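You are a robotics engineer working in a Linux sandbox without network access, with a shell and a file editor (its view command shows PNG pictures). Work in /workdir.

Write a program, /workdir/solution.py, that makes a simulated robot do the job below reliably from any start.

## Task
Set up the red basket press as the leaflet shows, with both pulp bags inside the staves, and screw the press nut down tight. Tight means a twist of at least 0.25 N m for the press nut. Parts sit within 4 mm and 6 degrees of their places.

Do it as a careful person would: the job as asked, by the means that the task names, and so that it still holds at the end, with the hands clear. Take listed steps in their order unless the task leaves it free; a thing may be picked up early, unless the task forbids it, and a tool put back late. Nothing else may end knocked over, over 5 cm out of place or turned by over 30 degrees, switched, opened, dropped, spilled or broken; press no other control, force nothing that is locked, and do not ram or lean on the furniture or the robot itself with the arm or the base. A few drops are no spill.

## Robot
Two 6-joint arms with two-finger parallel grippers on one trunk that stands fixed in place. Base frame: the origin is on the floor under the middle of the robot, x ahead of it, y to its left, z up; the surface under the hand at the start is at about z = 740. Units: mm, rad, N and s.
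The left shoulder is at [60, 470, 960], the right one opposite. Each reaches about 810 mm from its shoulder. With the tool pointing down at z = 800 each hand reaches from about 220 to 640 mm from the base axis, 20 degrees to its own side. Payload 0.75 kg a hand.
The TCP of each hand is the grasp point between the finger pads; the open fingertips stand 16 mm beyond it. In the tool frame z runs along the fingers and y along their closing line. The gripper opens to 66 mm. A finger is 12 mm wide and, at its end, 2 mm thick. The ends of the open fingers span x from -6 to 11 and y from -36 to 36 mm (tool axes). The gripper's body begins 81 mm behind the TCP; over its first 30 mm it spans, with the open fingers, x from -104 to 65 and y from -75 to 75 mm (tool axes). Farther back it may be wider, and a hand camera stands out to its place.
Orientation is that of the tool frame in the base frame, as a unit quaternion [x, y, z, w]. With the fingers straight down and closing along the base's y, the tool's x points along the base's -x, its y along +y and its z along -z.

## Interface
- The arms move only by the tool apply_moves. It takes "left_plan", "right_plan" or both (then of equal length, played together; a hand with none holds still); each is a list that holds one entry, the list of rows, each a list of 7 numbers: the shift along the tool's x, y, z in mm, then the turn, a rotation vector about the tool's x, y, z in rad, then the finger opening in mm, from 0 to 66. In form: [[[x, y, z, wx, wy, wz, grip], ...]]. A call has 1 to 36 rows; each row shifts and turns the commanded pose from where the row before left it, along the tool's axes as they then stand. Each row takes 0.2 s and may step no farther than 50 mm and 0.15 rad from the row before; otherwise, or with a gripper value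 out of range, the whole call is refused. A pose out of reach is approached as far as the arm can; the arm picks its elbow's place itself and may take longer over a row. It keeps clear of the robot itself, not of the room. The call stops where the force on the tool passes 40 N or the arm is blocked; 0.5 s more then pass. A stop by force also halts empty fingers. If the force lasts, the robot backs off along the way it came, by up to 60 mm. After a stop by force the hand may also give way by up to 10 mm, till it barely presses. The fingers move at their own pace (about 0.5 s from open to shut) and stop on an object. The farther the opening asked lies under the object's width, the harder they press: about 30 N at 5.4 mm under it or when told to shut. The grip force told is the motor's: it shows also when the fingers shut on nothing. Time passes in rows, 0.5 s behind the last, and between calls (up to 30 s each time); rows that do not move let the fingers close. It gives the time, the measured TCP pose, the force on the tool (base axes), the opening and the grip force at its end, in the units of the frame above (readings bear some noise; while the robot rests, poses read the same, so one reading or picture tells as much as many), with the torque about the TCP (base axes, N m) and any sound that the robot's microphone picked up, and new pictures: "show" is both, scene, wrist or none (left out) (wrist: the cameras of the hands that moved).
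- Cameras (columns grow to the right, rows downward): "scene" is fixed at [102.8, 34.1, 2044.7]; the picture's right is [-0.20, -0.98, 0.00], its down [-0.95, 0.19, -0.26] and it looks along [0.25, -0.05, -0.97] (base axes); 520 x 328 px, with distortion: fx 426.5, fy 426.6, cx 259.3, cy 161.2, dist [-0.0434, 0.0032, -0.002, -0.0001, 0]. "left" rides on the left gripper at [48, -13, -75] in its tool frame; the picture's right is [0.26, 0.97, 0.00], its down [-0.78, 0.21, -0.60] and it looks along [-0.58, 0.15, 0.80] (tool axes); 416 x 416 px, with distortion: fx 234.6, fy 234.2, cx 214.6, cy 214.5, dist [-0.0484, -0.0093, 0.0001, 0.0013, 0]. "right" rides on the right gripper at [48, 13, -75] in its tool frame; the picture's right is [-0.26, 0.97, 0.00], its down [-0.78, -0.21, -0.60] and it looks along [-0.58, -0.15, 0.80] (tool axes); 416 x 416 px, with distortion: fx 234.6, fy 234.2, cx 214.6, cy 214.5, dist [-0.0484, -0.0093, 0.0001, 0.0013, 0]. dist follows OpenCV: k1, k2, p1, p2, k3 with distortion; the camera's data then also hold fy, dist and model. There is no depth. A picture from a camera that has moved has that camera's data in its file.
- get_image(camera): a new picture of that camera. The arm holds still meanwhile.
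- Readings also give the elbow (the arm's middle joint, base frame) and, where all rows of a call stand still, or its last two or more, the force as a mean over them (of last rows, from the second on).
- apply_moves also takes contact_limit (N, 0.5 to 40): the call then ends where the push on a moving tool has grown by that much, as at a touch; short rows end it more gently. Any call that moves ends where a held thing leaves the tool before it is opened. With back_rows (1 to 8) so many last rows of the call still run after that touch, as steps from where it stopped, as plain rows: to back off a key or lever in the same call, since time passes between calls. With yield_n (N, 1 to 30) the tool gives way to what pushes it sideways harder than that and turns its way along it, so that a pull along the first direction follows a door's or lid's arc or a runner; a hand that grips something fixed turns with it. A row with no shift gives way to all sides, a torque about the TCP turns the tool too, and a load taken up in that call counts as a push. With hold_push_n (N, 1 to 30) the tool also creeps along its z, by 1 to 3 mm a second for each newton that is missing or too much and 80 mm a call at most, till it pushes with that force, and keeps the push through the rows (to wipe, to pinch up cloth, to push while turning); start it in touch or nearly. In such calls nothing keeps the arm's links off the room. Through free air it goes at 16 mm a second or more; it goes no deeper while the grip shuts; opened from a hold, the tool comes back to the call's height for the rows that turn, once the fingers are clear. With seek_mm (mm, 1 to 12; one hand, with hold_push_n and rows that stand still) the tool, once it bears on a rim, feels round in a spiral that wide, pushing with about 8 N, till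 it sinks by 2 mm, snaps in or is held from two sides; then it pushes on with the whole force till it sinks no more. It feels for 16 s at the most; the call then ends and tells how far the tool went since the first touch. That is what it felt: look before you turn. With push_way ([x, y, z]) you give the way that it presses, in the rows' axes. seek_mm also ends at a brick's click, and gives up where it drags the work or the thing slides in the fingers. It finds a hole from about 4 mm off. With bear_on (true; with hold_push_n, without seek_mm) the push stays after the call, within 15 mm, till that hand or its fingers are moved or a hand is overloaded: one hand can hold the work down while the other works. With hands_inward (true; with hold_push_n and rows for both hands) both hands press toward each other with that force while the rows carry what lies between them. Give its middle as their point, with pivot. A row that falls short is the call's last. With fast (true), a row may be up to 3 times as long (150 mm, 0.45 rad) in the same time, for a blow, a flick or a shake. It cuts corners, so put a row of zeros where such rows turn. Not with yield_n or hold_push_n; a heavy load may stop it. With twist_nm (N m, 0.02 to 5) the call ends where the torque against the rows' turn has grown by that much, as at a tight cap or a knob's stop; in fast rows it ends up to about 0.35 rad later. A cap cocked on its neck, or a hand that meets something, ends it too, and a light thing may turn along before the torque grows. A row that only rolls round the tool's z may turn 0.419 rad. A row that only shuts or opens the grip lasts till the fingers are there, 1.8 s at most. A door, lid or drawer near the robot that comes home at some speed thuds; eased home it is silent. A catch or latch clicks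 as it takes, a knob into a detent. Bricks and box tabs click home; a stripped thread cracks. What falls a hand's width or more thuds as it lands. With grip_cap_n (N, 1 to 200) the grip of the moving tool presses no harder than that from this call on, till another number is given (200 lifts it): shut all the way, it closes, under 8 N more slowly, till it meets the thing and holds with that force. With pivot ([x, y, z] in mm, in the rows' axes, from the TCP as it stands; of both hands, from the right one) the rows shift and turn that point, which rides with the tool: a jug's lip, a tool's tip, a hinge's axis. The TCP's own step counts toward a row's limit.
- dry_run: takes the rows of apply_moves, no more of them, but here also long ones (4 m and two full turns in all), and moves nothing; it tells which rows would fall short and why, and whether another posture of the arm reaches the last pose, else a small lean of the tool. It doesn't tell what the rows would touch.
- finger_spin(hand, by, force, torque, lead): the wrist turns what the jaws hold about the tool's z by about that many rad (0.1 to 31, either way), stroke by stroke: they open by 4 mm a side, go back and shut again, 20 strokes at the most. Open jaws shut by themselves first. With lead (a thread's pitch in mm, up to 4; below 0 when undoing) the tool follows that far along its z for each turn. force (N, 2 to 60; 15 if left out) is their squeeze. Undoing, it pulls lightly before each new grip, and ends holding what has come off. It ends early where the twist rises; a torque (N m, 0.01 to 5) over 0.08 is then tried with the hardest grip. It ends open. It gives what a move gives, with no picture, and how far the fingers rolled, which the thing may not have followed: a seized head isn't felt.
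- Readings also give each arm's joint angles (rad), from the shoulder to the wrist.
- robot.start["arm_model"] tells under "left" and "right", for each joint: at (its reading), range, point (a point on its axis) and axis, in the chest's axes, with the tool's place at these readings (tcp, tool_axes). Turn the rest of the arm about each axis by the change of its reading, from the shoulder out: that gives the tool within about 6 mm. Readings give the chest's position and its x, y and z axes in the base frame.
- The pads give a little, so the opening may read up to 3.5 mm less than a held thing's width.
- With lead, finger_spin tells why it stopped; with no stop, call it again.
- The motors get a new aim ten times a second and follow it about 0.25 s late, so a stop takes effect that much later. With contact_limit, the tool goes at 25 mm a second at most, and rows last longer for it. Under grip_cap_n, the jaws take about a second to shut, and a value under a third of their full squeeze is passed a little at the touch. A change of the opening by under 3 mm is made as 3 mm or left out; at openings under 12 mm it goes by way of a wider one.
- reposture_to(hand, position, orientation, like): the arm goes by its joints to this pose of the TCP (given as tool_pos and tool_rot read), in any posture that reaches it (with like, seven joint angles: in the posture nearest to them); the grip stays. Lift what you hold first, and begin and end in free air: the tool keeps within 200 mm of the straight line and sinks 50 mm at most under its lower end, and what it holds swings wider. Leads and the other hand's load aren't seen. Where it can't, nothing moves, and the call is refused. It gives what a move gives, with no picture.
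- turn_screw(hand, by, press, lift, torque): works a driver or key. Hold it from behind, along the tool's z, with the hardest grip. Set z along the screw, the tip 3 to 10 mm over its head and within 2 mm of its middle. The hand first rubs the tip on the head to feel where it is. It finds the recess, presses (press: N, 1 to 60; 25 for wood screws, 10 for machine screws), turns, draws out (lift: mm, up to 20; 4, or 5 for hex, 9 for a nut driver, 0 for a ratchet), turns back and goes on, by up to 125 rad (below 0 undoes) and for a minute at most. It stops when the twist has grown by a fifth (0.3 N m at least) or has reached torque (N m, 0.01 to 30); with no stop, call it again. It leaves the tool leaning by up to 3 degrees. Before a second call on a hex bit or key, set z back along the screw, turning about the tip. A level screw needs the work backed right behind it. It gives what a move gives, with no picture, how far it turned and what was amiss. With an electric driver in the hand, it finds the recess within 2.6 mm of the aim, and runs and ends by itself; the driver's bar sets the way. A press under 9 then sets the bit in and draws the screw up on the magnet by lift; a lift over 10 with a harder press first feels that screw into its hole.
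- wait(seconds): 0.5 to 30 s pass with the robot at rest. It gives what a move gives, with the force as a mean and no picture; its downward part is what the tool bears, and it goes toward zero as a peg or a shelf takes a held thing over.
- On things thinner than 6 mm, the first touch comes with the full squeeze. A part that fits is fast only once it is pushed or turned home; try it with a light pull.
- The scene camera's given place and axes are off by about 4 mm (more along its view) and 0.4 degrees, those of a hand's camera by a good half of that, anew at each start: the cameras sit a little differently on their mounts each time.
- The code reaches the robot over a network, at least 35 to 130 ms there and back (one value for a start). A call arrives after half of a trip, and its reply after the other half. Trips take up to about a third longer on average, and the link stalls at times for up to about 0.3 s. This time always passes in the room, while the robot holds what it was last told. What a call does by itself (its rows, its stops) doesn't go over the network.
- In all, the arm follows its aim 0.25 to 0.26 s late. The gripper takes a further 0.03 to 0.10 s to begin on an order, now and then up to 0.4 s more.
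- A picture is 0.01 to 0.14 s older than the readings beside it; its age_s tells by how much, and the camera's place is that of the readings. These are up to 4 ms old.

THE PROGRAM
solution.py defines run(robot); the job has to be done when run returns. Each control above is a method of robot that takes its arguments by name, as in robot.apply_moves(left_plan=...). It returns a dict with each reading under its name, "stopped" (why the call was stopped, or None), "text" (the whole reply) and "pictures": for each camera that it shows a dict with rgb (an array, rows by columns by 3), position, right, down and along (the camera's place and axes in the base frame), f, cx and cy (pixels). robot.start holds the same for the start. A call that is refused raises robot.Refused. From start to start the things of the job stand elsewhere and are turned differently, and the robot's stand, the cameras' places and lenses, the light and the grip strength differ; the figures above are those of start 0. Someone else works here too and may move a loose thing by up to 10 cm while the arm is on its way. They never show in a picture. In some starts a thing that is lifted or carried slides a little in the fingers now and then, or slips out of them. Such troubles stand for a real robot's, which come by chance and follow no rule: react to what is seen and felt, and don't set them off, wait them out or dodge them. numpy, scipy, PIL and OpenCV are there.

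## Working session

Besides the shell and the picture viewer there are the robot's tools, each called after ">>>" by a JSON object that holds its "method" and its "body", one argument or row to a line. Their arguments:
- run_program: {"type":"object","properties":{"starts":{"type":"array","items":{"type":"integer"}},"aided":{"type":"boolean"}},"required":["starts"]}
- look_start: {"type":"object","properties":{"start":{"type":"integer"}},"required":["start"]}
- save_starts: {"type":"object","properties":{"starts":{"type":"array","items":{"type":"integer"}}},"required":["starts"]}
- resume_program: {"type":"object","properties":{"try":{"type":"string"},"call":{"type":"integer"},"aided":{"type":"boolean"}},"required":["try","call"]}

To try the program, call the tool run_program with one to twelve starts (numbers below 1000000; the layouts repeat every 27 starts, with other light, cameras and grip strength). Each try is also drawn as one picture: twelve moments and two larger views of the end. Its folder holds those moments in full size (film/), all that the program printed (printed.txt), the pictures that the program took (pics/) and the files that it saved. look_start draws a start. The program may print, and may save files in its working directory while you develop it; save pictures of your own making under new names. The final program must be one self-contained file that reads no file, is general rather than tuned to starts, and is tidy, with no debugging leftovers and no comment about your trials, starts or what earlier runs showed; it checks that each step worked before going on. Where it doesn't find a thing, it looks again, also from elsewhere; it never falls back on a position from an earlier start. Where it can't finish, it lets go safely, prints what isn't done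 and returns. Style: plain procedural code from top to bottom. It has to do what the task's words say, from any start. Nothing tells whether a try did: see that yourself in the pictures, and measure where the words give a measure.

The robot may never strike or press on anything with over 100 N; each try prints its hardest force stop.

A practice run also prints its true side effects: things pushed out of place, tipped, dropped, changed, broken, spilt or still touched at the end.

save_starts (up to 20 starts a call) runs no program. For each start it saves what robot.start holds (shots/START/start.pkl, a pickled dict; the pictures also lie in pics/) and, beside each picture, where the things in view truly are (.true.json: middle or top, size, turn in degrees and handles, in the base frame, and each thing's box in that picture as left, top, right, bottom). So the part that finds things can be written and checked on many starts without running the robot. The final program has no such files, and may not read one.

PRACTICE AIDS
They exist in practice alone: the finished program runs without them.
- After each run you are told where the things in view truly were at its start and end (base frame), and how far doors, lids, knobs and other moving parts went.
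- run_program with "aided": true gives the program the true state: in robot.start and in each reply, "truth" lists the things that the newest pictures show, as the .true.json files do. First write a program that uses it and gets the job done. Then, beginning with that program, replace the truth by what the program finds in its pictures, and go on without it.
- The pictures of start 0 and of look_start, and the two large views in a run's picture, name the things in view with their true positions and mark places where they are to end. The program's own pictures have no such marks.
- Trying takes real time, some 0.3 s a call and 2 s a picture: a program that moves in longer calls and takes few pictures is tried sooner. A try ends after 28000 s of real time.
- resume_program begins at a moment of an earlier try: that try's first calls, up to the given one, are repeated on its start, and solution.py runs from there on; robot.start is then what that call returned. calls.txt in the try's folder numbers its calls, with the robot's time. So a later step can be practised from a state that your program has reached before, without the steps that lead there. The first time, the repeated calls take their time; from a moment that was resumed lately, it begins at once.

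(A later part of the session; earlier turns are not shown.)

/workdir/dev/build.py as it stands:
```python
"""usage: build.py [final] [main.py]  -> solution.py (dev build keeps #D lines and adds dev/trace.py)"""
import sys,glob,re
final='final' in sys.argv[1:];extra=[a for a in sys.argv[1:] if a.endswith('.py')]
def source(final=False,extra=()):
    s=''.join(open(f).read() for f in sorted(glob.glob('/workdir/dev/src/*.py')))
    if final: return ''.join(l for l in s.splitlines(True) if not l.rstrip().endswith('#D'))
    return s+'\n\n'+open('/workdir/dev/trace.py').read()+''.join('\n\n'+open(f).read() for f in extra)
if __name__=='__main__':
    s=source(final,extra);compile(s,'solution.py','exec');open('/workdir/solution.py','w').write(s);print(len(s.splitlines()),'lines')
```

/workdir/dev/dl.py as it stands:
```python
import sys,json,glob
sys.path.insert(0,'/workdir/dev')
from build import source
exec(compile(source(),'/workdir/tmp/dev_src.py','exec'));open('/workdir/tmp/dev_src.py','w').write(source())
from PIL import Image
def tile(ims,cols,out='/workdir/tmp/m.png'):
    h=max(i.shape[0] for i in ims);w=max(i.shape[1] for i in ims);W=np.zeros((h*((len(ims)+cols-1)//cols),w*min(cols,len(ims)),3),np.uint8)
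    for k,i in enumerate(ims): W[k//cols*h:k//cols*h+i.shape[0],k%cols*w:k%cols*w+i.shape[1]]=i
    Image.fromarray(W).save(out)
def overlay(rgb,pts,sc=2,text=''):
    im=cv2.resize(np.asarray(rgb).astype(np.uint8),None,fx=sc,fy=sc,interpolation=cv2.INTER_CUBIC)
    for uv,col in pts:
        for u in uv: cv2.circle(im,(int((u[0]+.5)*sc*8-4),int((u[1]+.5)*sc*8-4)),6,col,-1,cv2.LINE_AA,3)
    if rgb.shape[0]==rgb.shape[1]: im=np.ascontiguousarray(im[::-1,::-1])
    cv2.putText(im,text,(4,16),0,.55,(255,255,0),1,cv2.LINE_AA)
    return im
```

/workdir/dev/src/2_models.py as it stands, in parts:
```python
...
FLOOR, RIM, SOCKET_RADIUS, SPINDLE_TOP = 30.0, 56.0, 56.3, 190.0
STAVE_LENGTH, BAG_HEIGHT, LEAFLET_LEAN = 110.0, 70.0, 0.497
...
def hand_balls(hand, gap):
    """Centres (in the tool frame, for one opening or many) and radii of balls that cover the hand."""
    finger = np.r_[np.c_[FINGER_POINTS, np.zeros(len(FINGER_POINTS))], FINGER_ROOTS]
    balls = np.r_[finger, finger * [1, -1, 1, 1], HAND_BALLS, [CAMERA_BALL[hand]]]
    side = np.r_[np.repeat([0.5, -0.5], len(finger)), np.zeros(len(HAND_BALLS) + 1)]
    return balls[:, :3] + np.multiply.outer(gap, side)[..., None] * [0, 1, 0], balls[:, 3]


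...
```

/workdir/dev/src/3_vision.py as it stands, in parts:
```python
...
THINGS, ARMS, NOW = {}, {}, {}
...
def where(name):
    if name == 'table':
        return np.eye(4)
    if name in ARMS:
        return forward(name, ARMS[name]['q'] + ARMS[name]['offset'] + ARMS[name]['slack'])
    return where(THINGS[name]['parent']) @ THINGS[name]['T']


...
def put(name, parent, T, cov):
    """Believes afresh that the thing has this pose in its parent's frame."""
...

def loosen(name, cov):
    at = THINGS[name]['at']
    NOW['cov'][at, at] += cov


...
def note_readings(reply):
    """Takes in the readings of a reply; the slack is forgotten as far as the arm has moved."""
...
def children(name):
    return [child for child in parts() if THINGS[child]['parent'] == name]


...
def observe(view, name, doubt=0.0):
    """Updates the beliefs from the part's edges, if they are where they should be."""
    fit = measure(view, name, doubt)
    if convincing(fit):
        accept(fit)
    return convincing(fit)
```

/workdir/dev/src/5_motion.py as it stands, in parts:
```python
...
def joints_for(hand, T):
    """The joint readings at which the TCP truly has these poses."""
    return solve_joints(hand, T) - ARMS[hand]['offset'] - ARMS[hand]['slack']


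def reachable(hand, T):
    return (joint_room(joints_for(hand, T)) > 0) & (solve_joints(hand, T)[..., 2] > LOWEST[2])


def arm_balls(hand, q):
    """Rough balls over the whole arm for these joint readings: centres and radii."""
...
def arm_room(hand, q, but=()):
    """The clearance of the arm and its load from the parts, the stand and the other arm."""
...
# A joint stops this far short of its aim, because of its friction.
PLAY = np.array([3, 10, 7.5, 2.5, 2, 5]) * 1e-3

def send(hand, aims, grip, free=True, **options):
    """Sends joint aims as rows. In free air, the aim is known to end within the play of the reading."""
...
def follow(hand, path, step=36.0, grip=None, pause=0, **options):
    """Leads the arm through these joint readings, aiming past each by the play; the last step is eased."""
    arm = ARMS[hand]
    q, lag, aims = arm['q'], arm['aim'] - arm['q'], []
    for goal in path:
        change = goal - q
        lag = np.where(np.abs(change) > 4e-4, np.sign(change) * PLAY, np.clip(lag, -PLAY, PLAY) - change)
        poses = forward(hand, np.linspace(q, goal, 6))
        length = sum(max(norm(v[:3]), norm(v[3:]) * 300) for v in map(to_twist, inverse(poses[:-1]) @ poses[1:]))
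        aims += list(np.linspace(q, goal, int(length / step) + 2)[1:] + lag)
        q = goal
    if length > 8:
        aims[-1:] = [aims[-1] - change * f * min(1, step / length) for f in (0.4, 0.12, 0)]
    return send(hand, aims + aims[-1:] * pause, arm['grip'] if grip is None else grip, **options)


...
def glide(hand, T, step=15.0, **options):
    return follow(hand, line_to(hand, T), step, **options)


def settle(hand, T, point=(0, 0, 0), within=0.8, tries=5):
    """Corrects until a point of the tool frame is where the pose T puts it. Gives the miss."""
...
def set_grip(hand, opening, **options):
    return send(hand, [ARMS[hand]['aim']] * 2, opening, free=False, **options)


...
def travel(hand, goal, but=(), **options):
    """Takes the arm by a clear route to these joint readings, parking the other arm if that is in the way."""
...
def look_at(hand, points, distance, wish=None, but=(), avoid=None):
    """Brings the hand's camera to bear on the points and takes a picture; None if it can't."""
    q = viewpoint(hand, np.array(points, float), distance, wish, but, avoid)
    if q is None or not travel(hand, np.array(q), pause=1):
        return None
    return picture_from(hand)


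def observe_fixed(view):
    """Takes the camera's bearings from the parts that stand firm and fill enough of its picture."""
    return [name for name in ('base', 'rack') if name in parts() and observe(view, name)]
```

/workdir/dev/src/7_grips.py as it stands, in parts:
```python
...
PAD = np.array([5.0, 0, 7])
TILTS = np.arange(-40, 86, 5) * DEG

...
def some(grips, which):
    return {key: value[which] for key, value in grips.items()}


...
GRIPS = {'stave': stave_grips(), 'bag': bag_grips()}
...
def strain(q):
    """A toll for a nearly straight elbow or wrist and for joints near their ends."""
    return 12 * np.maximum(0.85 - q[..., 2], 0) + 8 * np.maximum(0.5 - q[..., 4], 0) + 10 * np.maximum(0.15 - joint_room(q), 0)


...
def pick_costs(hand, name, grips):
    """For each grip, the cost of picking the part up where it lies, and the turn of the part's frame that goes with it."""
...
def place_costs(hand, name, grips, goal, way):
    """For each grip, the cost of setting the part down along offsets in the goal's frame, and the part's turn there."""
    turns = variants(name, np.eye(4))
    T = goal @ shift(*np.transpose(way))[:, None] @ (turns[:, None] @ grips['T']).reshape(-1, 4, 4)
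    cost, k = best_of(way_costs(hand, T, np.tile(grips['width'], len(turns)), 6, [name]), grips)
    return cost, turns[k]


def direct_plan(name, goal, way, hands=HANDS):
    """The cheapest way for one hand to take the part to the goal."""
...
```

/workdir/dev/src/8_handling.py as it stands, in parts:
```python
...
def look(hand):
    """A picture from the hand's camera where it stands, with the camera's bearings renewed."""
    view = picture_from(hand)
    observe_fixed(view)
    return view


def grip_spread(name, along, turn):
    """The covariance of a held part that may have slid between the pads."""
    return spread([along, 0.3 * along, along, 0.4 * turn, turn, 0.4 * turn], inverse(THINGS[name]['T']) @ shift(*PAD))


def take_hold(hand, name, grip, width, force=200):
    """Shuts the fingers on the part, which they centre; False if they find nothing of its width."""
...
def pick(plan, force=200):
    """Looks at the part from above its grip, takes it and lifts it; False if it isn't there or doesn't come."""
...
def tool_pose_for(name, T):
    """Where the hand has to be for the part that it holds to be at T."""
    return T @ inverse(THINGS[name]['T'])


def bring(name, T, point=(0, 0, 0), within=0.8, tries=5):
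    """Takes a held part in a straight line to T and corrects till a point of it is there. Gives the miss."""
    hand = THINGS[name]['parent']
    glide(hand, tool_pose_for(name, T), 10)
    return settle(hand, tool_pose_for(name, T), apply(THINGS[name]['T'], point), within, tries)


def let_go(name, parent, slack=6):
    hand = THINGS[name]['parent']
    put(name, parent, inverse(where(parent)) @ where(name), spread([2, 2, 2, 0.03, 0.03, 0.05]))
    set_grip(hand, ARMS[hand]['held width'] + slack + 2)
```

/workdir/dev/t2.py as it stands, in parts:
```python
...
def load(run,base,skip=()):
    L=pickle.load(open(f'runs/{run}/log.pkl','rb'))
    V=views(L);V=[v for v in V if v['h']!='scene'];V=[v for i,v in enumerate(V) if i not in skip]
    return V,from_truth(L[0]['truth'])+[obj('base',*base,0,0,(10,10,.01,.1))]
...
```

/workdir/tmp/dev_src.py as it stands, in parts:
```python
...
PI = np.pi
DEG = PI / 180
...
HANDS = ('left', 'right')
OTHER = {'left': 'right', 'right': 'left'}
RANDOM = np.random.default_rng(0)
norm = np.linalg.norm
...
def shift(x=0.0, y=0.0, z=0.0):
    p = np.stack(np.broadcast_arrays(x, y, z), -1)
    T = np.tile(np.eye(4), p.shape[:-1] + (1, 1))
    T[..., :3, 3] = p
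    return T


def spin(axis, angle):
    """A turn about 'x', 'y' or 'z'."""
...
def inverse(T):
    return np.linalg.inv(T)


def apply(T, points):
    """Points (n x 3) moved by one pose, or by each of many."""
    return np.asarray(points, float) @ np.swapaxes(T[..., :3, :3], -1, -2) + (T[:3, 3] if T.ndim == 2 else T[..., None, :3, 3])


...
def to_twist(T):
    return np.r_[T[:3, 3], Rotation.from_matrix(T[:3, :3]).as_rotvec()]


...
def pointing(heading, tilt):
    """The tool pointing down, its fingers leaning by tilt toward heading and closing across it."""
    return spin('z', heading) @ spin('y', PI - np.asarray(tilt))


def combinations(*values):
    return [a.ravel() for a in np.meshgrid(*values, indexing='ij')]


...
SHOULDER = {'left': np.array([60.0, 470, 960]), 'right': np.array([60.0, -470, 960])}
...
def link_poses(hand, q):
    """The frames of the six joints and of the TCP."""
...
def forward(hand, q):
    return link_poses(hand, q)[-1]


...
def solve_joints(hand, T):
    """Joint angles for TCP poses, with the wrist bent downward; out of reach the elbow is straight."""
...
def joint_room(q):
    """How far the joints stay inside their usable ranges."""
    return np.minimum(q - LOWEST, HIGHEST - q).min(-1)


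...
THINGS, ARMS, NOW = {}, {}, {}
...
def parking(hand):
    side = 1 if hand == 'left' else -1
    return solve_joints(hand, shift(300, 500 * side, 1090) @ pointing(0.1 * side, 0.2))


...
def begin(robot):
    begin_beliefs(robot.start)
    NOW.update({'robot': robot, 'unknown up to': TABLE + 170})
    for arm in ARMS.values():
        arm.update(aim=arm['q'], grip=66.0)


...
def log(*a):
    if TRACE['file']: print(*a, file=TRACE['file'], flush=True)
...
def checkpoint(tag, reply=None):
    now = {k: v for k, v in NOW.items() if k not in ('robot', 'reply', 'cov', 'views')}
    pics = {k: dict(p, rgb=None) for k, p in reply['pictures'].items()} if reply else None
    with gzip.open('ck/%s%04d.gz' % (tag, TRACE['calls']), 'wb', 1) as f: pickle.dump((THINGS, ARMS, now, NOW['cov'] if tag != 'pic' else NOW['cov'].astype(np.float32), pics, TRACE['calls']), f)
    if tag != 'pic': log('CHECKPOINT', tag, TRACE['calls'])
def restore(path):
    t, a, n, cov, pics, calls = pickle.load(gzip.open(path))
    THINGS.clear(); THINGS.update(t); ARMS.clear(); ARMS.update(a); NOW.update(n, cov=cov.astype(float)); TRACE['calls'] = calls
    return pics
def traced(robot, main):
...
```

```bash
cd /workdir && python - <<'E'
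p='dev/src/5_motion.py';s=open(p).read()
s=s.replace("PLAY = np.array([3, 10, 7.5, 2.5, 2, 5]) * 1e-3","PLAY = np.array([3.3, 12, 8.5, 2.5, 2, 5]) * 1e-3")
s=s.replace('''    return send(hand, aims + aims[-1:] * pause, arm['grip'] if grip is None else grip, **options)
''','''    before = arm['q']
    reply = send(hand, aims + aims[-1:] * pause, arm['grip'] if grip is None else grip, **options)
    if step <= 15 and options.get('free', True) and not reply['stopped']:
        arm['aim'] = np.where(((arm['q'] - before) * change > 0) & (np.abs(arm['q'] - before) > 2e-3), arm['q'] + lag, arm['aim'])
    return reply
''')
open(p,'w').write(s)
E
cat >> dev/src/7_grips.py <<'E'


def hands_apart(giver, give, taker, take, gap):
    """The clearance between a hand at the pose give and the other one on its way to each of the poses take."""
    (a, ra), (b, rb) = hand_balls(giver, gap), hand_balls(taker, gap)
    b = apply(inverse(give) @ take[:, None] @ shift(z=np.array([0.0, -20, -45])), b).reshape(len(take), -1, 3)
    return (norm(b[:, :, None] - a, axis=3) - np.tile(rb, 3)[:, None] - ra).min((1, 2))


def meeting_pose(name, giver, give, take):
    """A pose in the air at which one hand can pass the part to the other."""
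    x, y, z, yaw, lean, roll = RANDOM.uniform([300, -80, 900, -PI, -0.8, -0.5], [470, 120, 1000, PI, 0.8, 0.5], (4000, 6)).T
    poses = shift(x, y, z) @ spin('z', yaw) @ spin('x', lean) @ spin('y', roll)
    cost, joints = 1.5 * (np.abs(lean) + np.abs(roll)) + (z - 900) / 100, {}
    for hand, grip in ((giver, give), (OTHER[giver], take)):
        way = poses @ grip @ shift(z=np.array([[0.0], [-55]]))
        joints[hand] = q = joints_for(hand, way)
        cost = cost + np.where(reachable(hand, way).all(0), strain(q).max(0) + 0.4 * np.abs(q[0, :, 3:]).sum(1), np.inf)
    for k in np.argsort(cost)[:20]:
        (a, ra), (b, rb) = arm_balls(giver, joints[giver][0, k]), arm_balls(OTHER[giver], joints[OTHER[giver]][1, k])
        apart = (norm(a[:, None] - b, axis=2) - ra[:, None] - rb).min()
        if cost[k] < np.inf and apart > 12 and min(arm_room(h, joints[h][:, k], [OTHER[h], name]).min() for h in HANDS) > 25:
            return poses[k]
    return None


def handover_plan(name, goal, way, giver):
    """The cheapest way for one hand to take a stave by its middle and the other to take it on to the goal."""
    grips, taker = GRIPS['stave'], OTHER[giver]
    low = some(grips, apply(grips['T'], [PAD])[:, 0, 2] < STAVE_LENGTH - 40)
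    (there, turn), (here, start) = place_costs(taker, name, grips, goal, way), pick_costs(giver, name, low)
    there, here = there + grips['cost'], here + 0.2 * low['cost']
    plans = []
    for i in [i for i in np.argsort(here)[:12] if here[i] < np.inf]:
        flip, k = combinations([0, 1], np.argsort(there)[:8])
        takes = start[i] @ spin('z', PI * flip) @ grips['T'][k]
        room = hands_apart(giver, start[i] @ low['T'][i], taker, takes, 30)
        cost = here[i] + there[k] + np.where(room > 6, 0.3 * np.maximum(20 - room, 0), np.inf)
        plans += [(cost[j], i, k[j], flip[j]) for j in np.flatnonzero(cost < np.inf)]
    for cost, i, k, flip in sorted(plans)[:12]:
        first = start[i] @ spin('z', PI * flip)
        meeting = meeting_pose(name, giver, start[i] @ low['T'][i], first @ grips['T'][k])
        if meeting is not None:
            return dict(cost=cost + HANDOVER_COST, name=name, hand=giver, grip=start[i] @ low['T'][i], width=low['width'][i],
                        turn=turn[k] @ inverse(first), meeting=meeting, take=first @ grips['T'][k], take_width=grips['width'][k])
    return dict(cost=np.inf)
E
sed -i 's/^TILTS = np.arange(-40, 86, 5) \* DEG/&\nHANDOVER_COST = 2.0/' dev/src/7_grips.py
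cat >> dev/src/8_handling.py <<'E'


def hand_over(plan):
    """Passes the part to the other hand in the air; False if it isn't held by either afterwards or stays where it was."""
    name, giver, taker = plan['name'], plan['hand'], OTHER[plan['hand']]
    back = shift(z=-55)
    if not travel(giver, joints_for(giver, tool_pose_for(name, plan['meeting']))):
        return False
    if not travel(taker, joints_for(taker, where(name) @ plan['take'] @ back), grip=plan['take_width'] + 22):
        return False
    if not observe(look(taker), name, grip_spread(name, 2, 0.05)):
        return False
    glide(taker, where(name) @ plan['take'], 10)
    settle(taker, where(name) @ plan['take'], PAD, 1.2, 3)
    if not take_hold(taker, name, plan['take'], plan['take_width']):
        return False
    set_grip(giver, plan['width'] + 22)
    glide(giver, where(giver) @ back)
    return True


# ---------------------------------------------------------------- the staves

SOCKETS = spin('z', np.arange(12) * PI / 6) @ shift(SOCKET_RADIUS, 0, FLOOR)
STAVE_WAY = [(0, 0, 8), (0, 0, 22), (0, 0, 36), (16, 0, 48)]


def socket_order():
    """An order in which the hand has room at every socket, found by taking the full ring apart in thought."""
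    def cost(k):
        return min((place_costs(hand, f'stave in {k}', GRIPS['stave'], where('base') @ SOCKETS[k], STAVE_WAY)[0]
                    + GRIPS['stave']['cost']).min() + HANDOVER_COST * (hand != nearest) for hand in HANDS)
    nearest = min(HANDS, key=lambda hand: norm(where('rack')[:3, 3] - SHOULDER[hand]))
    for k in range(12):
        put(f'stave in {k}', 'base', SOCKETS[k], np.zeros((6, 6)))
    costs, order = {k: cost(k) for k in range(12)}, []
    while costs:
        k = min(costs, key=costs.get)
        log('  socket', k, costs[k])  #D
        del costs[k]
        forget(f'stave in {k}')
        order.insert(0, k)
        costs.update({j: cost(j) for j in ((k - 1) % 12, (k + 1) % 12) if j in costs})
    return order


def stave_plan(socket):
    """The stave to take next, the rack being emptied from the side of the hand that reaches it, and how."""
    goal, plans = where('base') @ SOCKETS[socket], []
    hand = min(HANDS, key=lambda h: norm(where('rack')[:3, 3] - SHOULDER[h]))
    for name in sorted(children('rack'), key=lambda s: abs(where(s)[1, 3] - SHOULDER[hand][1]) + 0.1 * where(s)[0, 3]):
        plans += [direct_plan(name, goal, STAVE_WAY)]
        if plans[-1]['cost'] > HANDOVER_COST + 1.5:
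            plans += [handover_plan(name, goal, STAVE_WAY, hand)]
        if min(plan['cost'] for plan in plans) < 4 + len(plans):
            break
    return min(plans, key=lambda plan: plan['cost'])
E
python - <<'E'
p='/workdir/dev/src/3_vision.py';s=open(p).read()
s=s.replace('''def loosen(name, cov):''','''def forget(name):
    THINGS[name]['lost'] = True


def loosen(name, cov):''')
open(p,'w').write(s)
E
cat > dev/m2.py <<'E'
def resume(robot, path):
    restore(path); NOW.update(robot=robot); note_readings(robot.start)
def brief(plan):
    t = lambda G: 't%d d%d' % (round(np.arccos(-G[2, 2]) / DEG * -np.sign(G[2, 0] + 1e-9)), round(110 - apply(G, PAD)[2]))
    log('PLAN', plan['name'], plan['hand'], 'cost %.1f' % plan['cost'], t(plan['grip']), plan['width'], *((t(plan['take']), plan['take_width'], plan['meeting'][:3, 3]) if 'take' in plan else ()))
def bag(name, side):
    way = [(0, 0, 1), (0, 0, 32), (15, 0, 48)]
    plan = direct_plan(name, where('base') @ spin('z', side) @ shift(z=FLOOR), way); brief(plan)
    if not pick(plan, 15): log('no pick'); return
    hand = plan['hand']; goal = lambda o: where('base') @ spin('z', side) @ shift(z=FLOOR) @ shift(*o) @ plan['turn']
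    travel(hand, joints_for(hand, tool_pose_for(name, goal(way[2]))))
    observe(look(hand), name, grip_spread(name, 1, .02))
    bring(name, goal(way[1]), (27, 0, 0), 1.2)
    bring(name, goal(way[0]), (27, 0, 0), tries=1)
    let_go(name, 'base'); glide(hand, shift(z=45) @ where(hand), 10)
    observe(look(hand), name); log(name, to_twist(THINGS[name]['T']))
def fetch(k):
    plan = stave_plan(k); brief(plan); name = plan['name']
    if not pick(plan): log('no pick'); return
    if 'take' in plan and not hand_over(plan): log('no handover'); return
    hand = THINGS[name]['parent']; goal = lambda o: where('base') @ SOCKETS[k] @ shift(*o) @ plan['turn']
    travel(hand, joints_for(hand, tool_pose_for(name, goal(STAVE_WAY[-1]))))
    observe(look(hand), name, grip_spread(name, 1, .02))
    bring(name, goal(STAVE_WAY[2]), within=2)
    v = look_at(OTHER[hand], apply(goal((0, 0, 0)), [[x, y, z] for x in (-7, 7) for y in (-12, 12) for z in (27, 45, 80)]), 170, but=[name])
    if v: observe_fixed(v); observe(v, name)
    NOW.update(job=(k, name, plan['turn'])); checkpoint('hover')
    return True
def main(robot):
    resume(robot, '/workdir/runs/010_start1/ck/bag0054.gz')
    bag('bag 1', 0)
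    NOW['order'] = socket_order(); checkpoint('bags')
    fetch(NOW['order'][0])
def run(robot): traced(robot, main)
E
python dev/build.py dev/m2.py
```

```text
1490 lines
```

>>> {"method": "resume_program", "body": {
  "try": "runs/010_start1",
  "call": 54
}}

```text
start 1: the program ran to its end; ended at 201 s after 43 calls; force stops 8, the hardest at 52 N; side effects: bp stave0 is still touched; picture: runs/011_start1/film.png
truly, at the start (base frame, mm): oak stave middle [329.0, 205.0, 803.0], turned -94.0 degrees; oak stave middle [325.0, 155.0, 803.0], turned -94.0 degrees; oak stave middle [321.0, 105.0, 803.0], turned -94.0 degrees; oak stave middle [395.0, 200.0, 803.0], turned -94.0 degrees; oak stave middle [391.0, 150.0, 803.0], turned -94.0 degrees; oak stave middle [387.0, 100.0, 803.0], turned -94.0 degrees; oak stave middle [460.0, 195.0, 803.0], turned -94.0 degrees; oak stave middle [456.0, 145.0, 803.0], turned -94.0 degrees; oak stave middle [453.0, 95.0, 803.0], turned -94.0 degrees; oak stave middle [526.0, 190.0, 803.0], turned -94.0 degrees; oak stave middle [522.0, 140.0, 803.0], turned -94.0 degrees; oak stave middle [518.0, 90.0, 803.0], turned -94.0 degrees; pulp bag middle [352.0, -37.0, 775.0], turned 169.0 degrees; pulp bag middle [397.0, -171.0, 775.0], turned -94.0 degrees; iron hoop middle [511.0, -324.0, 751.0], turned -97.0 degrees; pressing plate middle [361.0, -298.0, 765.0], turned 69.0 degrees
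truly, at the end (base frame, mm): oak stave middle [477.0, -119.0, 870.0], turned -60.0 degrees; oak stave middle [325.0, 155.0, 803.0], turned -94.0 degrees; oak stave middle [321.0, 105.0, 803.0], turned -94.0 degrees; oak stave middle [395.0, 200.0, 803.0], turned -94.0 degrees; oak stave middle [391.0, 150.0, 803.0], turned -94.0 degrees; oak stave middle [387.0, 100.0, 803.0], turned -94.0 degrees; oak stave middle [460.0, 195.0, 803.0], turned -94.0 degrees; oak stave middle [456.0, 145.0, 803.0], turned -94.0 degrees; oak stave middle [453.0, 95.0, 803.0], turned -94.0 degrees; oak stave middle [526.0, 190.0, 803.0], turned -94.0 degrees; oak stave middle [522.0, 140.0, 803.0], turned -94.0 degrees; oak stave middle [518.0, 90.0, 803.0], turned -94.0 degrees; pulp bag middle [495.0, -97.0, 805.0], turned 91.0 degrees; pulp bag middle [381.0, -218.0, 759.0], turned -32.0 degrees; iron hoop middle [511.0, -324.0, 751.0], turned -97.0 degrees; pressing plate middle [360.0, -300.0, 765.0], turned 68.0 degrees
```

```bash
cd /workdir && cut -c1-170 runs/011_start1/log.txt; python dev/ov.py 011 -s 1.25
```

```text
PLAN bag 1 right cost 6.1 t25 d55 36.58819221043842
  travel right 2 [ 0.57  0.34  1.94  0.57  0.62 -1.27]
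   move#55 right 10 lag [-8.5 18.5 13.3 -8.7  1.4 -1.7] at [ 392.6 -179.1  848.9] F [-0.6  0.4  1.2] gap 50.5  
  picture #56 ['right']
   fit right base n=258 sh=0.29 m=0.73 s=1.0 [-0.72 -0.46 -0.09  0.02  0.1  -0.04] 
   fit right rack n=200 sh=0.22 m=0.77 s=0.4 [ 0.07  0.    0.33  0.02  0.02 -0.03] 
   fit right bag 1 n=122 sh=0.31 m=0.69 s=2.0 [-2.44 -3.23 -0.53 -0.14 -0.16 -0.05] 
   move#57 right 4 lag [-3.5 17.2  3.7 -8.1  5.3  7.4] at [ 389.  -185.7  837.9] F [-0.4  0.7  1.1] gap 50.5  
   settle right 1 [-0.27 -0.74 -1.54]
   move#58 right 8 lag [ -3.2  12.1   7.    8.   -9.2 -14.4] at [ 386.7 -187.2  802.7] F [-0.7 -0.4  1.6] gap 50.5  
   move#59 right 1 lag [-2.4 10.5 -8.5  2.6  9.  -6.8] at [ 390.9 -186.7  802.8] F [-1.8 -1.1  0.7] gap 50.5  
   move#60 right 1 lag [  3.9 -12.8  -2.3   0.9  -5.4   0.9] at [ 389.5 -185.1  804.5] F [-0.4  0.6 -1.5] gap 50.5  
   move#61 right 1 lag [  4.2 -10.4   7.2   0.2  -0.7   4.5] at [ 389.  -187.   803.6] F [ 1.2  0.  -2.4] gap 50.5  
   settle right 3 [-0.3   0.7  -0.26]
   move#62 right 2 lag [  1.2 -10.9   9.4   8.7  -6.5 -12.1] at [ 388.  -187.1  803.8] F [1.8 0.9 0.9] gap 36.9 {'grip_cap_n': 15} 
  shut right bag 1 36.9 36.58819221043842 [-0.51  0.35  0.52 -0.   -0.    0.  ] 13.3
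   move#63 right 8 lag [  1.7 -14.7 -14.5  -3.2   8.1   4.9] at [ 387.1 -188.5  842.1] F [ 0.4  0.4 -3.5] gap 36.9  
   move#64 left 20 lag [-24.6  -6.2 -15.2  31.8  23.3 -34.5] at [ 296.9  498.2 1083.1] F [ 0.9 -0.3  1.7] gap 66.1  
  travel right None [ 0.51  0.86  0.86  0.39  1.18 -1.07]
  picture #65 ['right']
   fit right base n=146 sh=0.16 m=0.69 s=0.7 [-0.86 -0.06 -0.55 -0.04  0.12  0.04] 
   fit right rack n=130 sh=0.14 m=0.75 s=0.1 [-0.02  0.02  0.15  0.01  0.02 -0.02] 
   fit right bag 1 n=195 sh=0.53 m=0.68 s=0.7 [ 0.69  1.12  0.76 -0.09 -0.48 -0.6 ] 
   move#66 right 26 lag [0. 0. 0. 0. 0. 0.] at [ 463.7 -141.5  859.5] F [-0.7 -0.6  5.7] gap 34.6  STOP stopped in row 17 (right hand): the force on the tool passed its l
   move#67 right 11 lag [0. 0. 0. 0. 0. 0.] at [ 464.4 -139.9  858.8] F [-0.6 -0.8  5.2] gap 34.6  STOP stopped in row 4 (right hand): the force on the tool passed its li
   move#68 right 10 lag [0. 0. 0. 0. 0. 0.] at [ 465.5 -139.   858.4] F [ 0.1 -0.8  5.9] gap 35.0  STOP stopped in row 4 (right hand): the force on the tool passed its li
   move#69 right 10 lag [0. 0. 0. 0. 0. 0.] at [ 465.9 -138.1  858.1] F [ 0.8 -1.6  6.5] gap 34.6  STOP stopped in row 4 (right hand): the force on the tool passed its li
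   move#70 right 10 lag [0. 0. 0. 0. 0. 0.] at [ 466.  -137.4  858. ] F [ 0.9 -1.   5.3] gap 35.0  STOP stopped in row 4 (right hand): the force on the tool passed its li
   move#71 right 10 lag [0. 0. 0. 0. 0. 0.] at [ 466.3 -137.1  857.7] F [ 0.9 -0.9  6.8] gap 35.0  STOP stopped in row 4 (right hand): the force on the tool passed its li
   settle right 5 [87.13 27.04  6.87]
   move#72 right 14 lag [0. 0. 0. 0. 0. 0.] at [ 466.4 -137.1  857.2] F [ 0.7 -1.3  4.1] gap 35.0  STOP stopped in row 5 (right hand): the force on the tool passed its li
   move#73 right 10 lag [0. 0. 0. 0. 0. 0.] at [ 467.  -136.8  856.9] F [ 0.2 -0.4  5.4] gap 35.0  STOP stopped in row 4 (right hand): the force on the tool passed its li
   settle right 1 [ 87.65  26.56 -23.67]
   move#74 right 2 lag [-0.4  0.7 -1.   0.4 -1.2 -2.1] at [ 466.5 -136.9  857. ] F [-3.6 -3.2  4.6] gap 43.3  
   move#75 right 8 lag [ -1.4 -11.9 -23.6   2.2  19.4  -2.2] at [ 466.3 -137.6  897.2] F [-0.2 -0.3 -2.1] gap 44.8  
  picture #76 ['right']
   fit right base n=236 sh=0.26 m=0.56 s=0.9 [-0.43 -0.79 -0.72 -0.09  0.12 -0.05] 
   fit right rack n=251 sh=0.28 m=0.77 s=0.6 [ 0.28  0.08  0.08  0.02  0.04 -0.01] 
   fit right bag 1 n=107 sh=0.25 m=0.21 s=3.4 [-0.3  -1.81 -1.17  1.49 -0.62  3.37] NO
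bag 1 [-86.73 -30.42  60.1   -0.1    0.21   0.13]
  socket 9 2.178995428131736
  socket 10 2.349065850398866
  socket 11 2.698131700797732
  socket 5 2.877785818873013
  socket 4 2.5235987755982987
  socket 8 3.192237019815588
  socket 3 3.2217304763960306
  socket 2 1.7453292519943295
  socket 1 3.3733460736328533
  socket 0 3.6262199736495475
  socket 6 5.7228962963935155
  socket 7 6.8
CHECKPOINT bags 76
PLAN stave 2 left cost 8.2 t50 d6 10.0
  travel left 1 [-0.37  0.15  2.28 -1.24  0.88  2.23]
   move#77 left 23 lag [-7.2 -7.   2.3 -3.7 -2.2 -2.3] at [321.9 209.3 884.8] F [-0.1  0.1  0. ] gap 24.3  
  picture #78 ['left']
   fit left base n=10 sh=0.01 m=0.51 s=0.6 [-1.28  0.23 -1.36  0.1   0.1  -0.07] NO
   fit left rack n=171 sh=0.19 m=0.53 s=1.5 [-0.62  0.9  -0.66  0.13 -0.06  0.04] NO
   fit left stave 2 n=73 sh=0.34 m=0.62 s=2.2 [-0.37 -0.11 -0.65  0.07 -0.18  0.51] 
   move#79 left 1 lag [ -5.  -12.4   4.   -5.7  -3.4  -1.6] at [322.4 207.7 883.3] F [1.4 0.6 1.4] gap 24.3  
   move#80 left 1 lag [ -1.4 -13.1  -5.3  -4.6   3.2   1. ] at [325.2 206.1 884.4] F [-1.3  1.7 -0.3] gap 24.3  
   settle left 2 [-1.19  0.35  0.3 ]
   move#81 left 6 lag [ 5.6 -2.8  2.1  6.5 -0.3  0.5] at [320.9 206.8 854.7] F [ 0.8 -0.8  0.7] gap 24.3  
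   move#82 left 1 lag [  5.9 -10.7  -8.9   4.3  -0.   -7.5] at [323.1 205.5 861.4] F [ 0.  -0.2 -2. ] gap 24.3  
   move#83 left 1 lag [-0.5  5.2 -4.8 -2.9 -7.8 -4.8] at [324.3 207.2 859.3] F [-1.8  0.3  1.4] gap 24.3  
   move#84 left 1 lag [-5.7 -7.8  5.1  1.6 -2.4 -6. ] at [324.2 207.  861.8] F [ 1.9  0.1 -2. ] gap 24.3  
   settle left 3 [-0.17 -0.59 -1.1 ]
   move#85 left 2 lag [-1.5 -7.6  7.2 -6.5  0.1  1.1] at [323.6 207.1 862.4] F [2.4 0.6 0.8] gap 9.1 {'grip_cap_n': 200} 
  shut left stave 2 9.1 10.0 [ 0.46 -0.13  1.16  0.    0.    0.  ] 19.4
   move#86 left 8 lag [ 1.3 -8.  -5.1 -9.9  3.8  4.7] at [323.4 207.  895.3] F [-1.2  0.2 -3.7] gap 9.1  
   move#87 right 17 lag [ 23.7  11.1  -8.9 -31.6  10.3  32.9] at [ 286.5 -499.1 1087.9] F [2.4 0.3 1.8] gap 44.8  
  travel left 3 [-0.98  0.9   0.81 -0.11  0.55  0.16]
   move#88 left 19 lag [  6.4  27.4  28.2 -13.9  11.3  15.2] at [ 447.6 -143.9  953.7] F [-0.2 -1.9 12.3] gap 9.1  
  picture #89 ['left']
   fit left base n=65 sh=0.07 m=0.66 s=1.1 [ 0.96  0.62 -0.06 -0.03 -0.09  0.05] 
   fit left rack None
   fit left stave 2 n=97 sh=0.37 m=0.54 s=7.4 [ 0.4  -9.62  5.   -5.19 -0.2  -0.26] NO
   move#90 left 8 lag [34.  10.3 10.6  5.1 -3.4 14.4] at [ 444.  -141.3  919.3] F [-4.6  0.5 12.2] gap 9.9  
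   move#91 left 5 lag [24.3 -9.3  2.  15.6 -6.  -2.4] at [ 448.5 -136.5  918.3] F [-1.4 -5.9  7.8] gap 11.4  
   move#92 left 4 lag [15.6 -0.8  7.1  5.6 -7.2  5.3] at [ 456.3 -135.1  916.7] F [-7.6 -0.6  8.3] gap 13.3  
   move#93 left 3 lag [-20.3  -9.8  -9.7  -3.3  -3.7  -6.8] at [ 475.6 -115.9  912.8] F [-2.9 -4.4  3.1] gap 10.6  
   move#94 left 4 lag [-18.4 -10.5  -3.1  -7.3  -6.2  -2.7] at [ 472.1 -121.7  905.2] F [-2.5 -1.9  1.1] gap 9.5  
   move#95 left 4 lag [-14.2 -21.5  -5.6 -17.1  -3.9   0.5] at [ 468.9 -120.7  906.1] F [ 2.7 -5.6 -1.4] gap 9.1  
   settle left 5 [ -5.73 -11.48  13.66]
  travel right 1 [ 0.23  0.6   1.64  1.09  1.21 -1.79]
   move#96 right 21 lag [ 13.8  11.6 -24.5   9.1   7.5  -1.1] at [ 462.9 -215.1  875.8] F [-2.5 -1.4  1. ] gap 44.8  
  picture #97 ['right']
   fit right base n=316 sh=0.35 m=0.69 s=0.9 [-0.61 -0.14 -0.86 -0.12 -0.02  0.06] 
   fit right rack n=124 sh=0.14 m=0.76 s=1.4 [ 0.25  0.22  0.6   0.05  0.12 -0.07] 
   fit right stave 2 n=33 sh=0.18 m=0.53 s=0.6 [ 0.94 -0.45  0.38 -0.5  -0.33 -0.7 ] NO
CHECKPOINT hover 97
END calls 97 real 113 cpu 22
CHECKPOINT end 97
```

```bash
cd /workdir && cat > dev/m3.py <<'E'
def main(robot):
    begin(robot); out = []
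    for hand in HANDS:
        s = 1 if hand == 'left' else -1
        for (x, y, z, tilt) in ((300, 350, 1000, .1), (330, 250, 930, .9), (430, 200, 990, .2), (480, 120, 1000, .5), (520, 100, 1010, 1.1), (330, 450, 980, 1.)):
            q = solve_joints(hand, shift(x, s * y, z) @ pointing(-s * .6, tilt) )
            if joint_room(q) < .04: log('skip', x, y, q); continue
            a = ARMS[hand]
            send(hand, list(np.linspace(a['aim'], q, 12)[1:]), 66, free=False)
            for sg in (1, -1, 1, -1):
                d = sg * np.array([1, 1, -1, 1, 1, 1]) * .03
                r = send(hand, list(np.linspace(a['aim'], q + d, 4)[1:]), 66, free=False)
                out.append((hand, q, d, a['aim'] - a['q'], r[hand + '_ft_force']))
        if hand == 'left':
            q0 = a['aim']; T0 = forward(hand, q0)
            for k in range(1, 9):
                send(hand, [solve_joints(hand, T0 @ shift(z=-.4 * k))], 66, free=False)
            T0 = forward(hand, a['aim'])
            for k in range(1, 12):
                send(hand, [solve_joints(hand, T0 @ spin('z', -.003 * k))], 66, free=False); log(a['q'] * 1000)
        send(hand, list(np.linspace(a['aim'], parking(hand), 12)[1:]), 66, free=False)
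    pickle.dump(out, open('fr.pkl', 'wb'))
def run(robot): traced(robot, main)
E
python dev/build.py dev/m3.py
```

```text
1479 lines
```

>>> {"method": "run_program", "body": {
  "starts": [1,5]
}}

```text
start 1: the program ran to its end; ended at 86 s after 61 calls; force stops 0; side effects: none; picture: runs/012_start1/film.png
truly, at the start (base frame, mm): oak stave middle [329.0, 205.0, 803.0], turned -94.0 degrees; oak stave middle [325.0, 155.0, 803.0], turned -94.0 degrees; oak stave middle [321.0, 105.0, 803.0], turned -94.0 degrees; oak stave middle [395.0, 200.0, 803.0], turned -94.0 degrees; oak stave middle [391.0, 150.0, 803.0], turned -94.0 degrees; oak stave middle [387.0, 100.0, 803.0], turned -94.0 degrees; oak stave middle [460.0, 195.0, 803.0], turned -94.0 degrees; oak stave middle [456.0, 145.0, 803.0], turned -94.0 degrees; oak stave middle [453.0, 95.0, 803.0], turned -94.0 degrees; oak stave middle [526.0, 190.0, 803.0], turned -94.0 degrees; oak stave middle [522.0, 140.0, 803.0], turned -94.0 degrees; oak stave middle [518.0, 90.0, 803.0], turned -94.0 degrees; pulp bag middle [352.0, -37.0, 775.0], turned 169.0 degrees; pulp bag middle [397.0, -171.0, 775.0], turned -94.0 degrees; iron hoop middle [511.0, -324.0, 751.0], turned -97.0 degrees; pressing plate middle [361.0, -298.0, 765.0], turned 69.0 degrees
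truly, at the end (base frame, mm): oak stave middle [329.0, 205.0, 803.0], turned -94.0 degrees; oak stave middle [325.0, 155.0, 803.0], turned -94.0 degrees; oak stave middle [321.0, 105.0, 803.0], turned -94.0 degrees; oak stave middle [395.0, 200.0, 803.0], turned -94.0 degrees; oak stave middle [391.0, 150.0, 803.0], turned -94.0 degrees; oak stave middle [387.0, 100.0, 803.0], turned -94.0 degrees; oak stave middle [460.0, 195.0, 803.0], turned -94.0 degrees; oak stave middle [456.0, 145.0, 803.0], turned -94.0 degrees; oak stave middle [453.0, 95.0, 803.0], turned -94.0 degrees; oak stave middle [526.0, 190.0, 803.0], turned -94.0 degrees; oak stave middle [522.0, 140.0, 803.0], turned -94.0 degrees; oak stave middle [518.0, 90.0, 803.0], turned -94.0 degrees; pulp bag middle [352.0, -37.0, 775.0], turned 169.0 degrees; pulp bag middle [397.0, -171.0, 775.0], turned -94.0 degrees; iron hoop middle [511.0, -324.0, 751.0], turned -97.0 degrees; pressing plate middle [361.0, -298.0, 765.0], turned 69.0 degrees

start 5: the program ran to its end; ended at 81 s after 61 calls; force stops 0; side effects: none; picture: runs/012_start5/film.png
truly, at the start (base frame, mm): oak stave middle [317.0, 274.0, 803.0], turned -95.0 degrees; oak stave middle [313.0, 224.0, 803.0], turned -95.0 degrees; oak stave middle [309.0, 174.0, 803.0], turned -95.0 degrees; oak stave middle [383.0, 268.0, 803.0], turned -95.0 degrees; oak stave middle [379.0, 219.0, 803.0], turned -95.0 degrees; oak stave middle [375.0, 169.0, 803.0], turned -95.0 degrees; oak stave middle [449.0, 263.0, 803.0], turned -95.0 degrees; oak stave middle [445.0, 213.0, 803.0], turned -95.0 degrees; oak stave middle [441.0, 164.0, 803.0], turned -95.0 degrees; oak stave middle [514.0, 258.0, 803.0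], turned -95.0 degrees; oak stave middle [510.0, 208.0, 803.0], turned -95.0 degrees; oak stave middle [506.0, 158.0, 803.0], turned -95.0 degrees; pulp bag middle [312.0, 26.0, 775.0], turned 98.0 degrees; pulp bag middle [294.0, -113.0, 775.0], turned 108.0 degrees; iron hoop middle [507.0, -240.0, 751.0], turned -9.0 degrees; pressing plate middle [338.0, -246.0, 765.0], turned -82.0 degrees
truly, at the end (base frame, mm): oak stave middle [317.0, 274.0, 803.0], turned -95.0 degrees; oak stave middle [313.0, 224.0, 803.0], turned -95.0 degrees; oak stave middle [309.0, 174.0, 803.0], turned -95.0 degrees; oak stave middle [383.0, 268.0, 803.0], turned -95.0 degrees; oak stave middle [379.0, 219.0, 803.0], turned -95.0 degrees; oak stave middle [375.0, 169.0, 803.0], turned -95.0 degrees; oak stave middle [449.0, 263.0, 803.0], turned -95.0 degrees; oak stave middle [445.0, 213.0, 803.0], turned -95.0 degrees; oak stave middle [441.0, 164.0, 803.0], turned -95.0 degrees; oak stave middle [514.0, 258.0, 803.0], turned -95.0 degrees; oak stave middle [510.0, 208.0, 803.0], turned -95.0 degrees; oak stave middle [506.0, 158.0, 803.0], turned -95.0 degrees; pulp bag middle [312.0, 26.0, 775.0], turned 98.0 degrees; pulp bag middle [294.0, -113.0, 775.0], turned 108.0 degrees; iron hoop middle [507.0, -240.0, 751.0], turned -9.0 degrees; pressing plate middle [338.0, -246.0, 765.0], turned -82.0 degrees
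```

```bash
cd /workdir && cat > tmp/x.py <<'E'
exec(open('/workdir/dev/dl.py').read())
for run in sorted(glob.glob('runs/012*')):
    o=pickle.load(open(run+'/fr.pkl','rb'))
    for i in range(0,len(o),4):
        h,q,d=o[i][:3];L=np.array([x[3] for x in o[i:i+4]])*1e3;F=link_poses(h,q);r=[np.hypot(*(f[:2,3]-SHOULDER[h][:2])) for f in F]
        print(h[0],'elbow r %3.0f wrist r %3.0f tcp r %3.0f'%(r[2],r[4],r[6]),'play',((L[2]-L[1]/2-L[3]/2)/2*np.sign(d)).round(1),'mean',L[1:3].mean(0).round(1),'rep',np.abs(L[1]-L[3]).max().round(1))
E
python tmp/x.py; grep -A45 'move#30 ' runs/012_start1/log.txt | cut -c1-110 | head -36
```

```text
l elbow r  45 wrist r 249 tcp r 268 play [3.2 9.2 9.4 2.4 3.6 2. ] mean [ -8.7   4.   -9.1  11.6   3.8 -10.7] rep 4.4
l elbow r 123 wrist r 418 tcp r 458 play [ 3.6 10.8  8.8  1.5  1.6  6.1] mean [-4.5 -2.4 -7.8  7.4  3.2 -2.8] rep 5.2
l elbow r 155 wrist r 451 tcp r 547 play [ 5.  12.1  8.8 -0.4  2.8  8.5] mean [-0.  -6.9 -1.6  7.3 -3.8  2.7] rep 5.6
l elbow r 102 wrist r 151 tcp r 271 play [ 4.7  6.3 10.2  4.1  2.4  5.6] mean [ -3.   -4.9 -11.3  13.7 -10.5  -5.6] rep 4.0
r elbow r  45 wrist r 249 tcp r 268 play [6.2 7.  8.7 3.  3.1 5.8] mean [  5.9  -0.3  -2.2 -12.8  -0.9   7.5] rep 6.8
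r elbow r 123 wrist r 418 tcp r 458 play [ 3.3 13.5  9.7  6.5  2.2  6.9] mean [ 0.5 -6.1  0.6 -9.5 -5.6  3.4] rep 3.5
r elbow r 155 wrist r 451 tcp r 547 play [ 5.6 15.4 11.8  0.6  3.4  8.7] mean [ 2.  -7.3 -2.6 -9.1 -4.7  0.2] rep 14.6
r elbow r 102 wrist r 151 tcp r 271 play [ 9.9  4.1  7.9  5.2 -2.5  8.6] mean [  5.9  -5.3  -8.9 -10.  -14.1   1.4] rep 9.6
l elbow r  45 wrist r 249 tcp r 268 play [ 4.9  6.9 10.2  1.3  5.1  6.5] mean [ -7.5   3.1  -7.9  12.9   1.7 -10. ] rep 5.8
l elbow r 123 wrist r 418 tcp r 458 play [ 2.  11.1  9.3  4.   3.3  3.9] mean [-3.  -3.6 -6.3  9.8  1.4 -1.7] rep 3.0
l elbow r 155 wrist r 451 tcp r 547 play [ 2.3 12.8 10.9  6.2  4.8  1.1] mean [-1.1 -3.1 -9.8  6.5  0.1 -2.2] rep 9.4
l elbow r 102 wrist r 151 tcp r 271 play [4.8 2.8 9.4 4.2 1.4 2.9] mean [ -8.8  -7.1 -11.9  13.8 -15.3 -10.8] rep 10.4
r elbow r  45 wrist r 249 tcp r 268 play [5.9 6.8 9.8 2.5 3.4 3.5] mean [  7.    4.8  -7.6 -12.6   3.4  10.8] rep 4.2
r elbow r 123 wrist r 418 tcp r 458 play [ 4.4 10.7  8.3  4.4  1.1  6.2] mean [ 1.9 -5.1 -0.8 -7.1 -3.8  3.1] rep 5.8
r elbow r 155 wrist r 451 tcp r 547 play [ 2.7 11.7  9.   5.1  1.4  0.9] mean [ 0.4 -6.4 -0.6 -6.5 -7.6 -0.3] rep 5.7
r elbow r 102 wrist r 151 tcp r 271 play [ 4.9  5.4 10.6  2.2  3.6  4.7] mean [  4.3  -3.7  -8.4 -12.5 -12.    4.2] rep 3.8
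   move#30 left 1 lag [ -1.5  -9.6  -5.9  15.   -9.3 -14.6] at [324.2 442.5 979.1] F [ 0.7  0.2 -0.4] gap 66.1
[  506.94  -568.87  2707.23 -1270.43   924.39  1858.56]
   move#31 left 1 lag [-0.3 -7.5 -6.9 15.4 -6.  -7.8] at [324.2 442.6 979.1] F [1.3 1.1 0.4] gap 66.1  
[  505.72  -570.92  2708.2  -1270.84   921.14  1848.75]
   move#32 left 1 lag [ -0.3  -7.5  -6.9  15.4  -6.  -10.8] at [324.2 442.6 979.1] F [1.  0.4 0.2] gap 66.1  
[  505.72  -570.92  2708.2  -1270.84   921.14  1848.75]
   move#33 left 1 lag [-0.9 -7.4 -6.8 14.9 -6.  -7.3] at [324.2 442.8 979.1] F [ 0.9  1.7 -0.9] gap 66.1  
[  506.36  -571.06  2708.07 -1270.3    921.07  1842.27]
   move#34 left 1 lag [ -2.1  -8.6  -6.9  15.4  -8.3 -11.3] at [324.1 442.7 979. ] F [1.1 1.2 0. ] gap 66.1  
[  507.51  -569.86  2708.17 -1270.84   923.35  1843.26]
   move#35 left 1 lag [ -2.1  -8.6  -6.9  15.4  -8.3 -14.3] at [324.1 442.7 979. ] F [ 1.2  0.3 -1.1] gap 66.1
[  507.51  -569.86  2708.17 -1270.84   923.35  1843.26]
   move#36 left 1 lag [ 0.7 -5.3 -7.3 12.5 -8.2 -5.9] at [323.6 441.9 979.2] F [ 1.4 -0.1 -0.3] gap 66.1  
[  504.74  -573.15  2708.58 -1267.91   923.31  1831.86]
   move#37 left 1 lag [ 0.6 -5.1 -7.4 12.4 -6.6 -9.8] at [323.7 442.2 979.1] F [ 1.3  1.2 -1.2] gap 66.1  
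[  504.83  -573.3   2708.68 -1267.82   921.65  1832.74]
   move#38 left 1 lag [ 0.5 -3.8 -8.5 14.  -4.7 -5.5] at [323.7 442.4 979.1] F [ 1.   1.7 -0.3] gap 66.1  
[  504.99  -574.65  2709.86 -1269.38   919.79  1825.51]
   move#39 left 1 lag [ 1.1 -3.6 -8.7 14.1 -4.2 -8.2] at [323.7 442.3 979.1] F [ 1.6  1.3 -0.7] gap 66.1  
[  504.36  -574.88  2709.99 -1269.52   919.31  1825.19]
   move#40 left 13 lag [-26.6  10.2 -23.4  26.3   3.2 -25.9] at [ 295.5  500.5 1084.8] F [-1.5  0.8 -1.6] gap 
   move#41 right 11 lag [ -5.9  -2.7   1.7 -10.9  -2.7  -7.7] at [ 298.4 -346.7  999.8] F [1.4 0.4 0.4] gap 66
   move#42 right 3 lag [ 11.4  11.9 -16.8 -11.9   4.2  15.2] at [ 293.3 -338.8  999.1] F [-1.7 -0.2 -0.5] gap 
   move#43 right 3 lag [ -0.2  -9.    8.2 -16.   -5.1   2.3] at [ 303.1 -360.3  999.3] F [2.5 1.  0.5] gap 66.
   move#44 right 3 lag [ 11.9   8.3 -12.6  -9.7   3.3  12.7] at [ 294.5 -338.8  999.4] F [-2.2 -1.1  0.1] gap 
   move#45 right 3 lag [ -0.7  -2.4   1.5 -15.3  -0.9  -0.3] at [ 302.  -360.8  999. ] F [2.  1.  1.6] gap 66.
skip 330 250 [ 0.75 -0.26  2.61 -2.29  0.16  2.39]
   move#46 right 11 lag [ 4.1  7.9 -6.6 -9.2 -9.9  1.9] at [ 427.  -202.4  991. ] F [-2.8 -2.3 -1. ] gap 66.1 
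   move#47 right 3 lag [  7.9   8.  -10.8  -4.   -1.3   7.8] at [ 419.5 -187.3  985.2] F [-2.2 -2.7 -0.7] gap 
   move#48 right 3 lag [ -3.1 -19.5  10.3 -15.2  -8.7  -2.8] at [ 437.8 -212.9  989.1] F [3.2 2.1 0. ] gap 66.
   move#49 right 3 lag [ 4.1  7.3 -9.1 -3.8 -2.5  9.6] at [ 418.6 -185.8  985.4] F [-2.5 -2.5  0.2] gap 66.1  
   move#50 right 3 lag [ -2.  -20.   10.3 -18.4  -5.1  -5.4] at [ 438.3 -212.4  989. ] F [2.  2.5 1. ] gap 66.
   move#51 right 11 lag [  8.3   6.8 -11.7 -15.3  -8.6   6.7] at [ 478.  -124.6  998.2] F [-3.1 -3.   0.1] gap
   move#52 right 3 lag [  5.9   9.1 -13.3  -0.2  -3.9   6.5] at [ 467.2 -107.6  991.7] F [-2.5 -3.   0. ] gap 
   move#53 right 3 lag [ -5.5 -24.6  11.7  -6.9 -10.1 -12.2] at [ 490.  -133.5  998. ] F [3.6 3.4 0.1] gap 66.
   move#54 right 3 lag [  9.6  10.  -16.8 -11.3   0.6  12.6] at [ 467.3 -107.8  991.2] F [-2.2 -2.6  0.1] gap 
```

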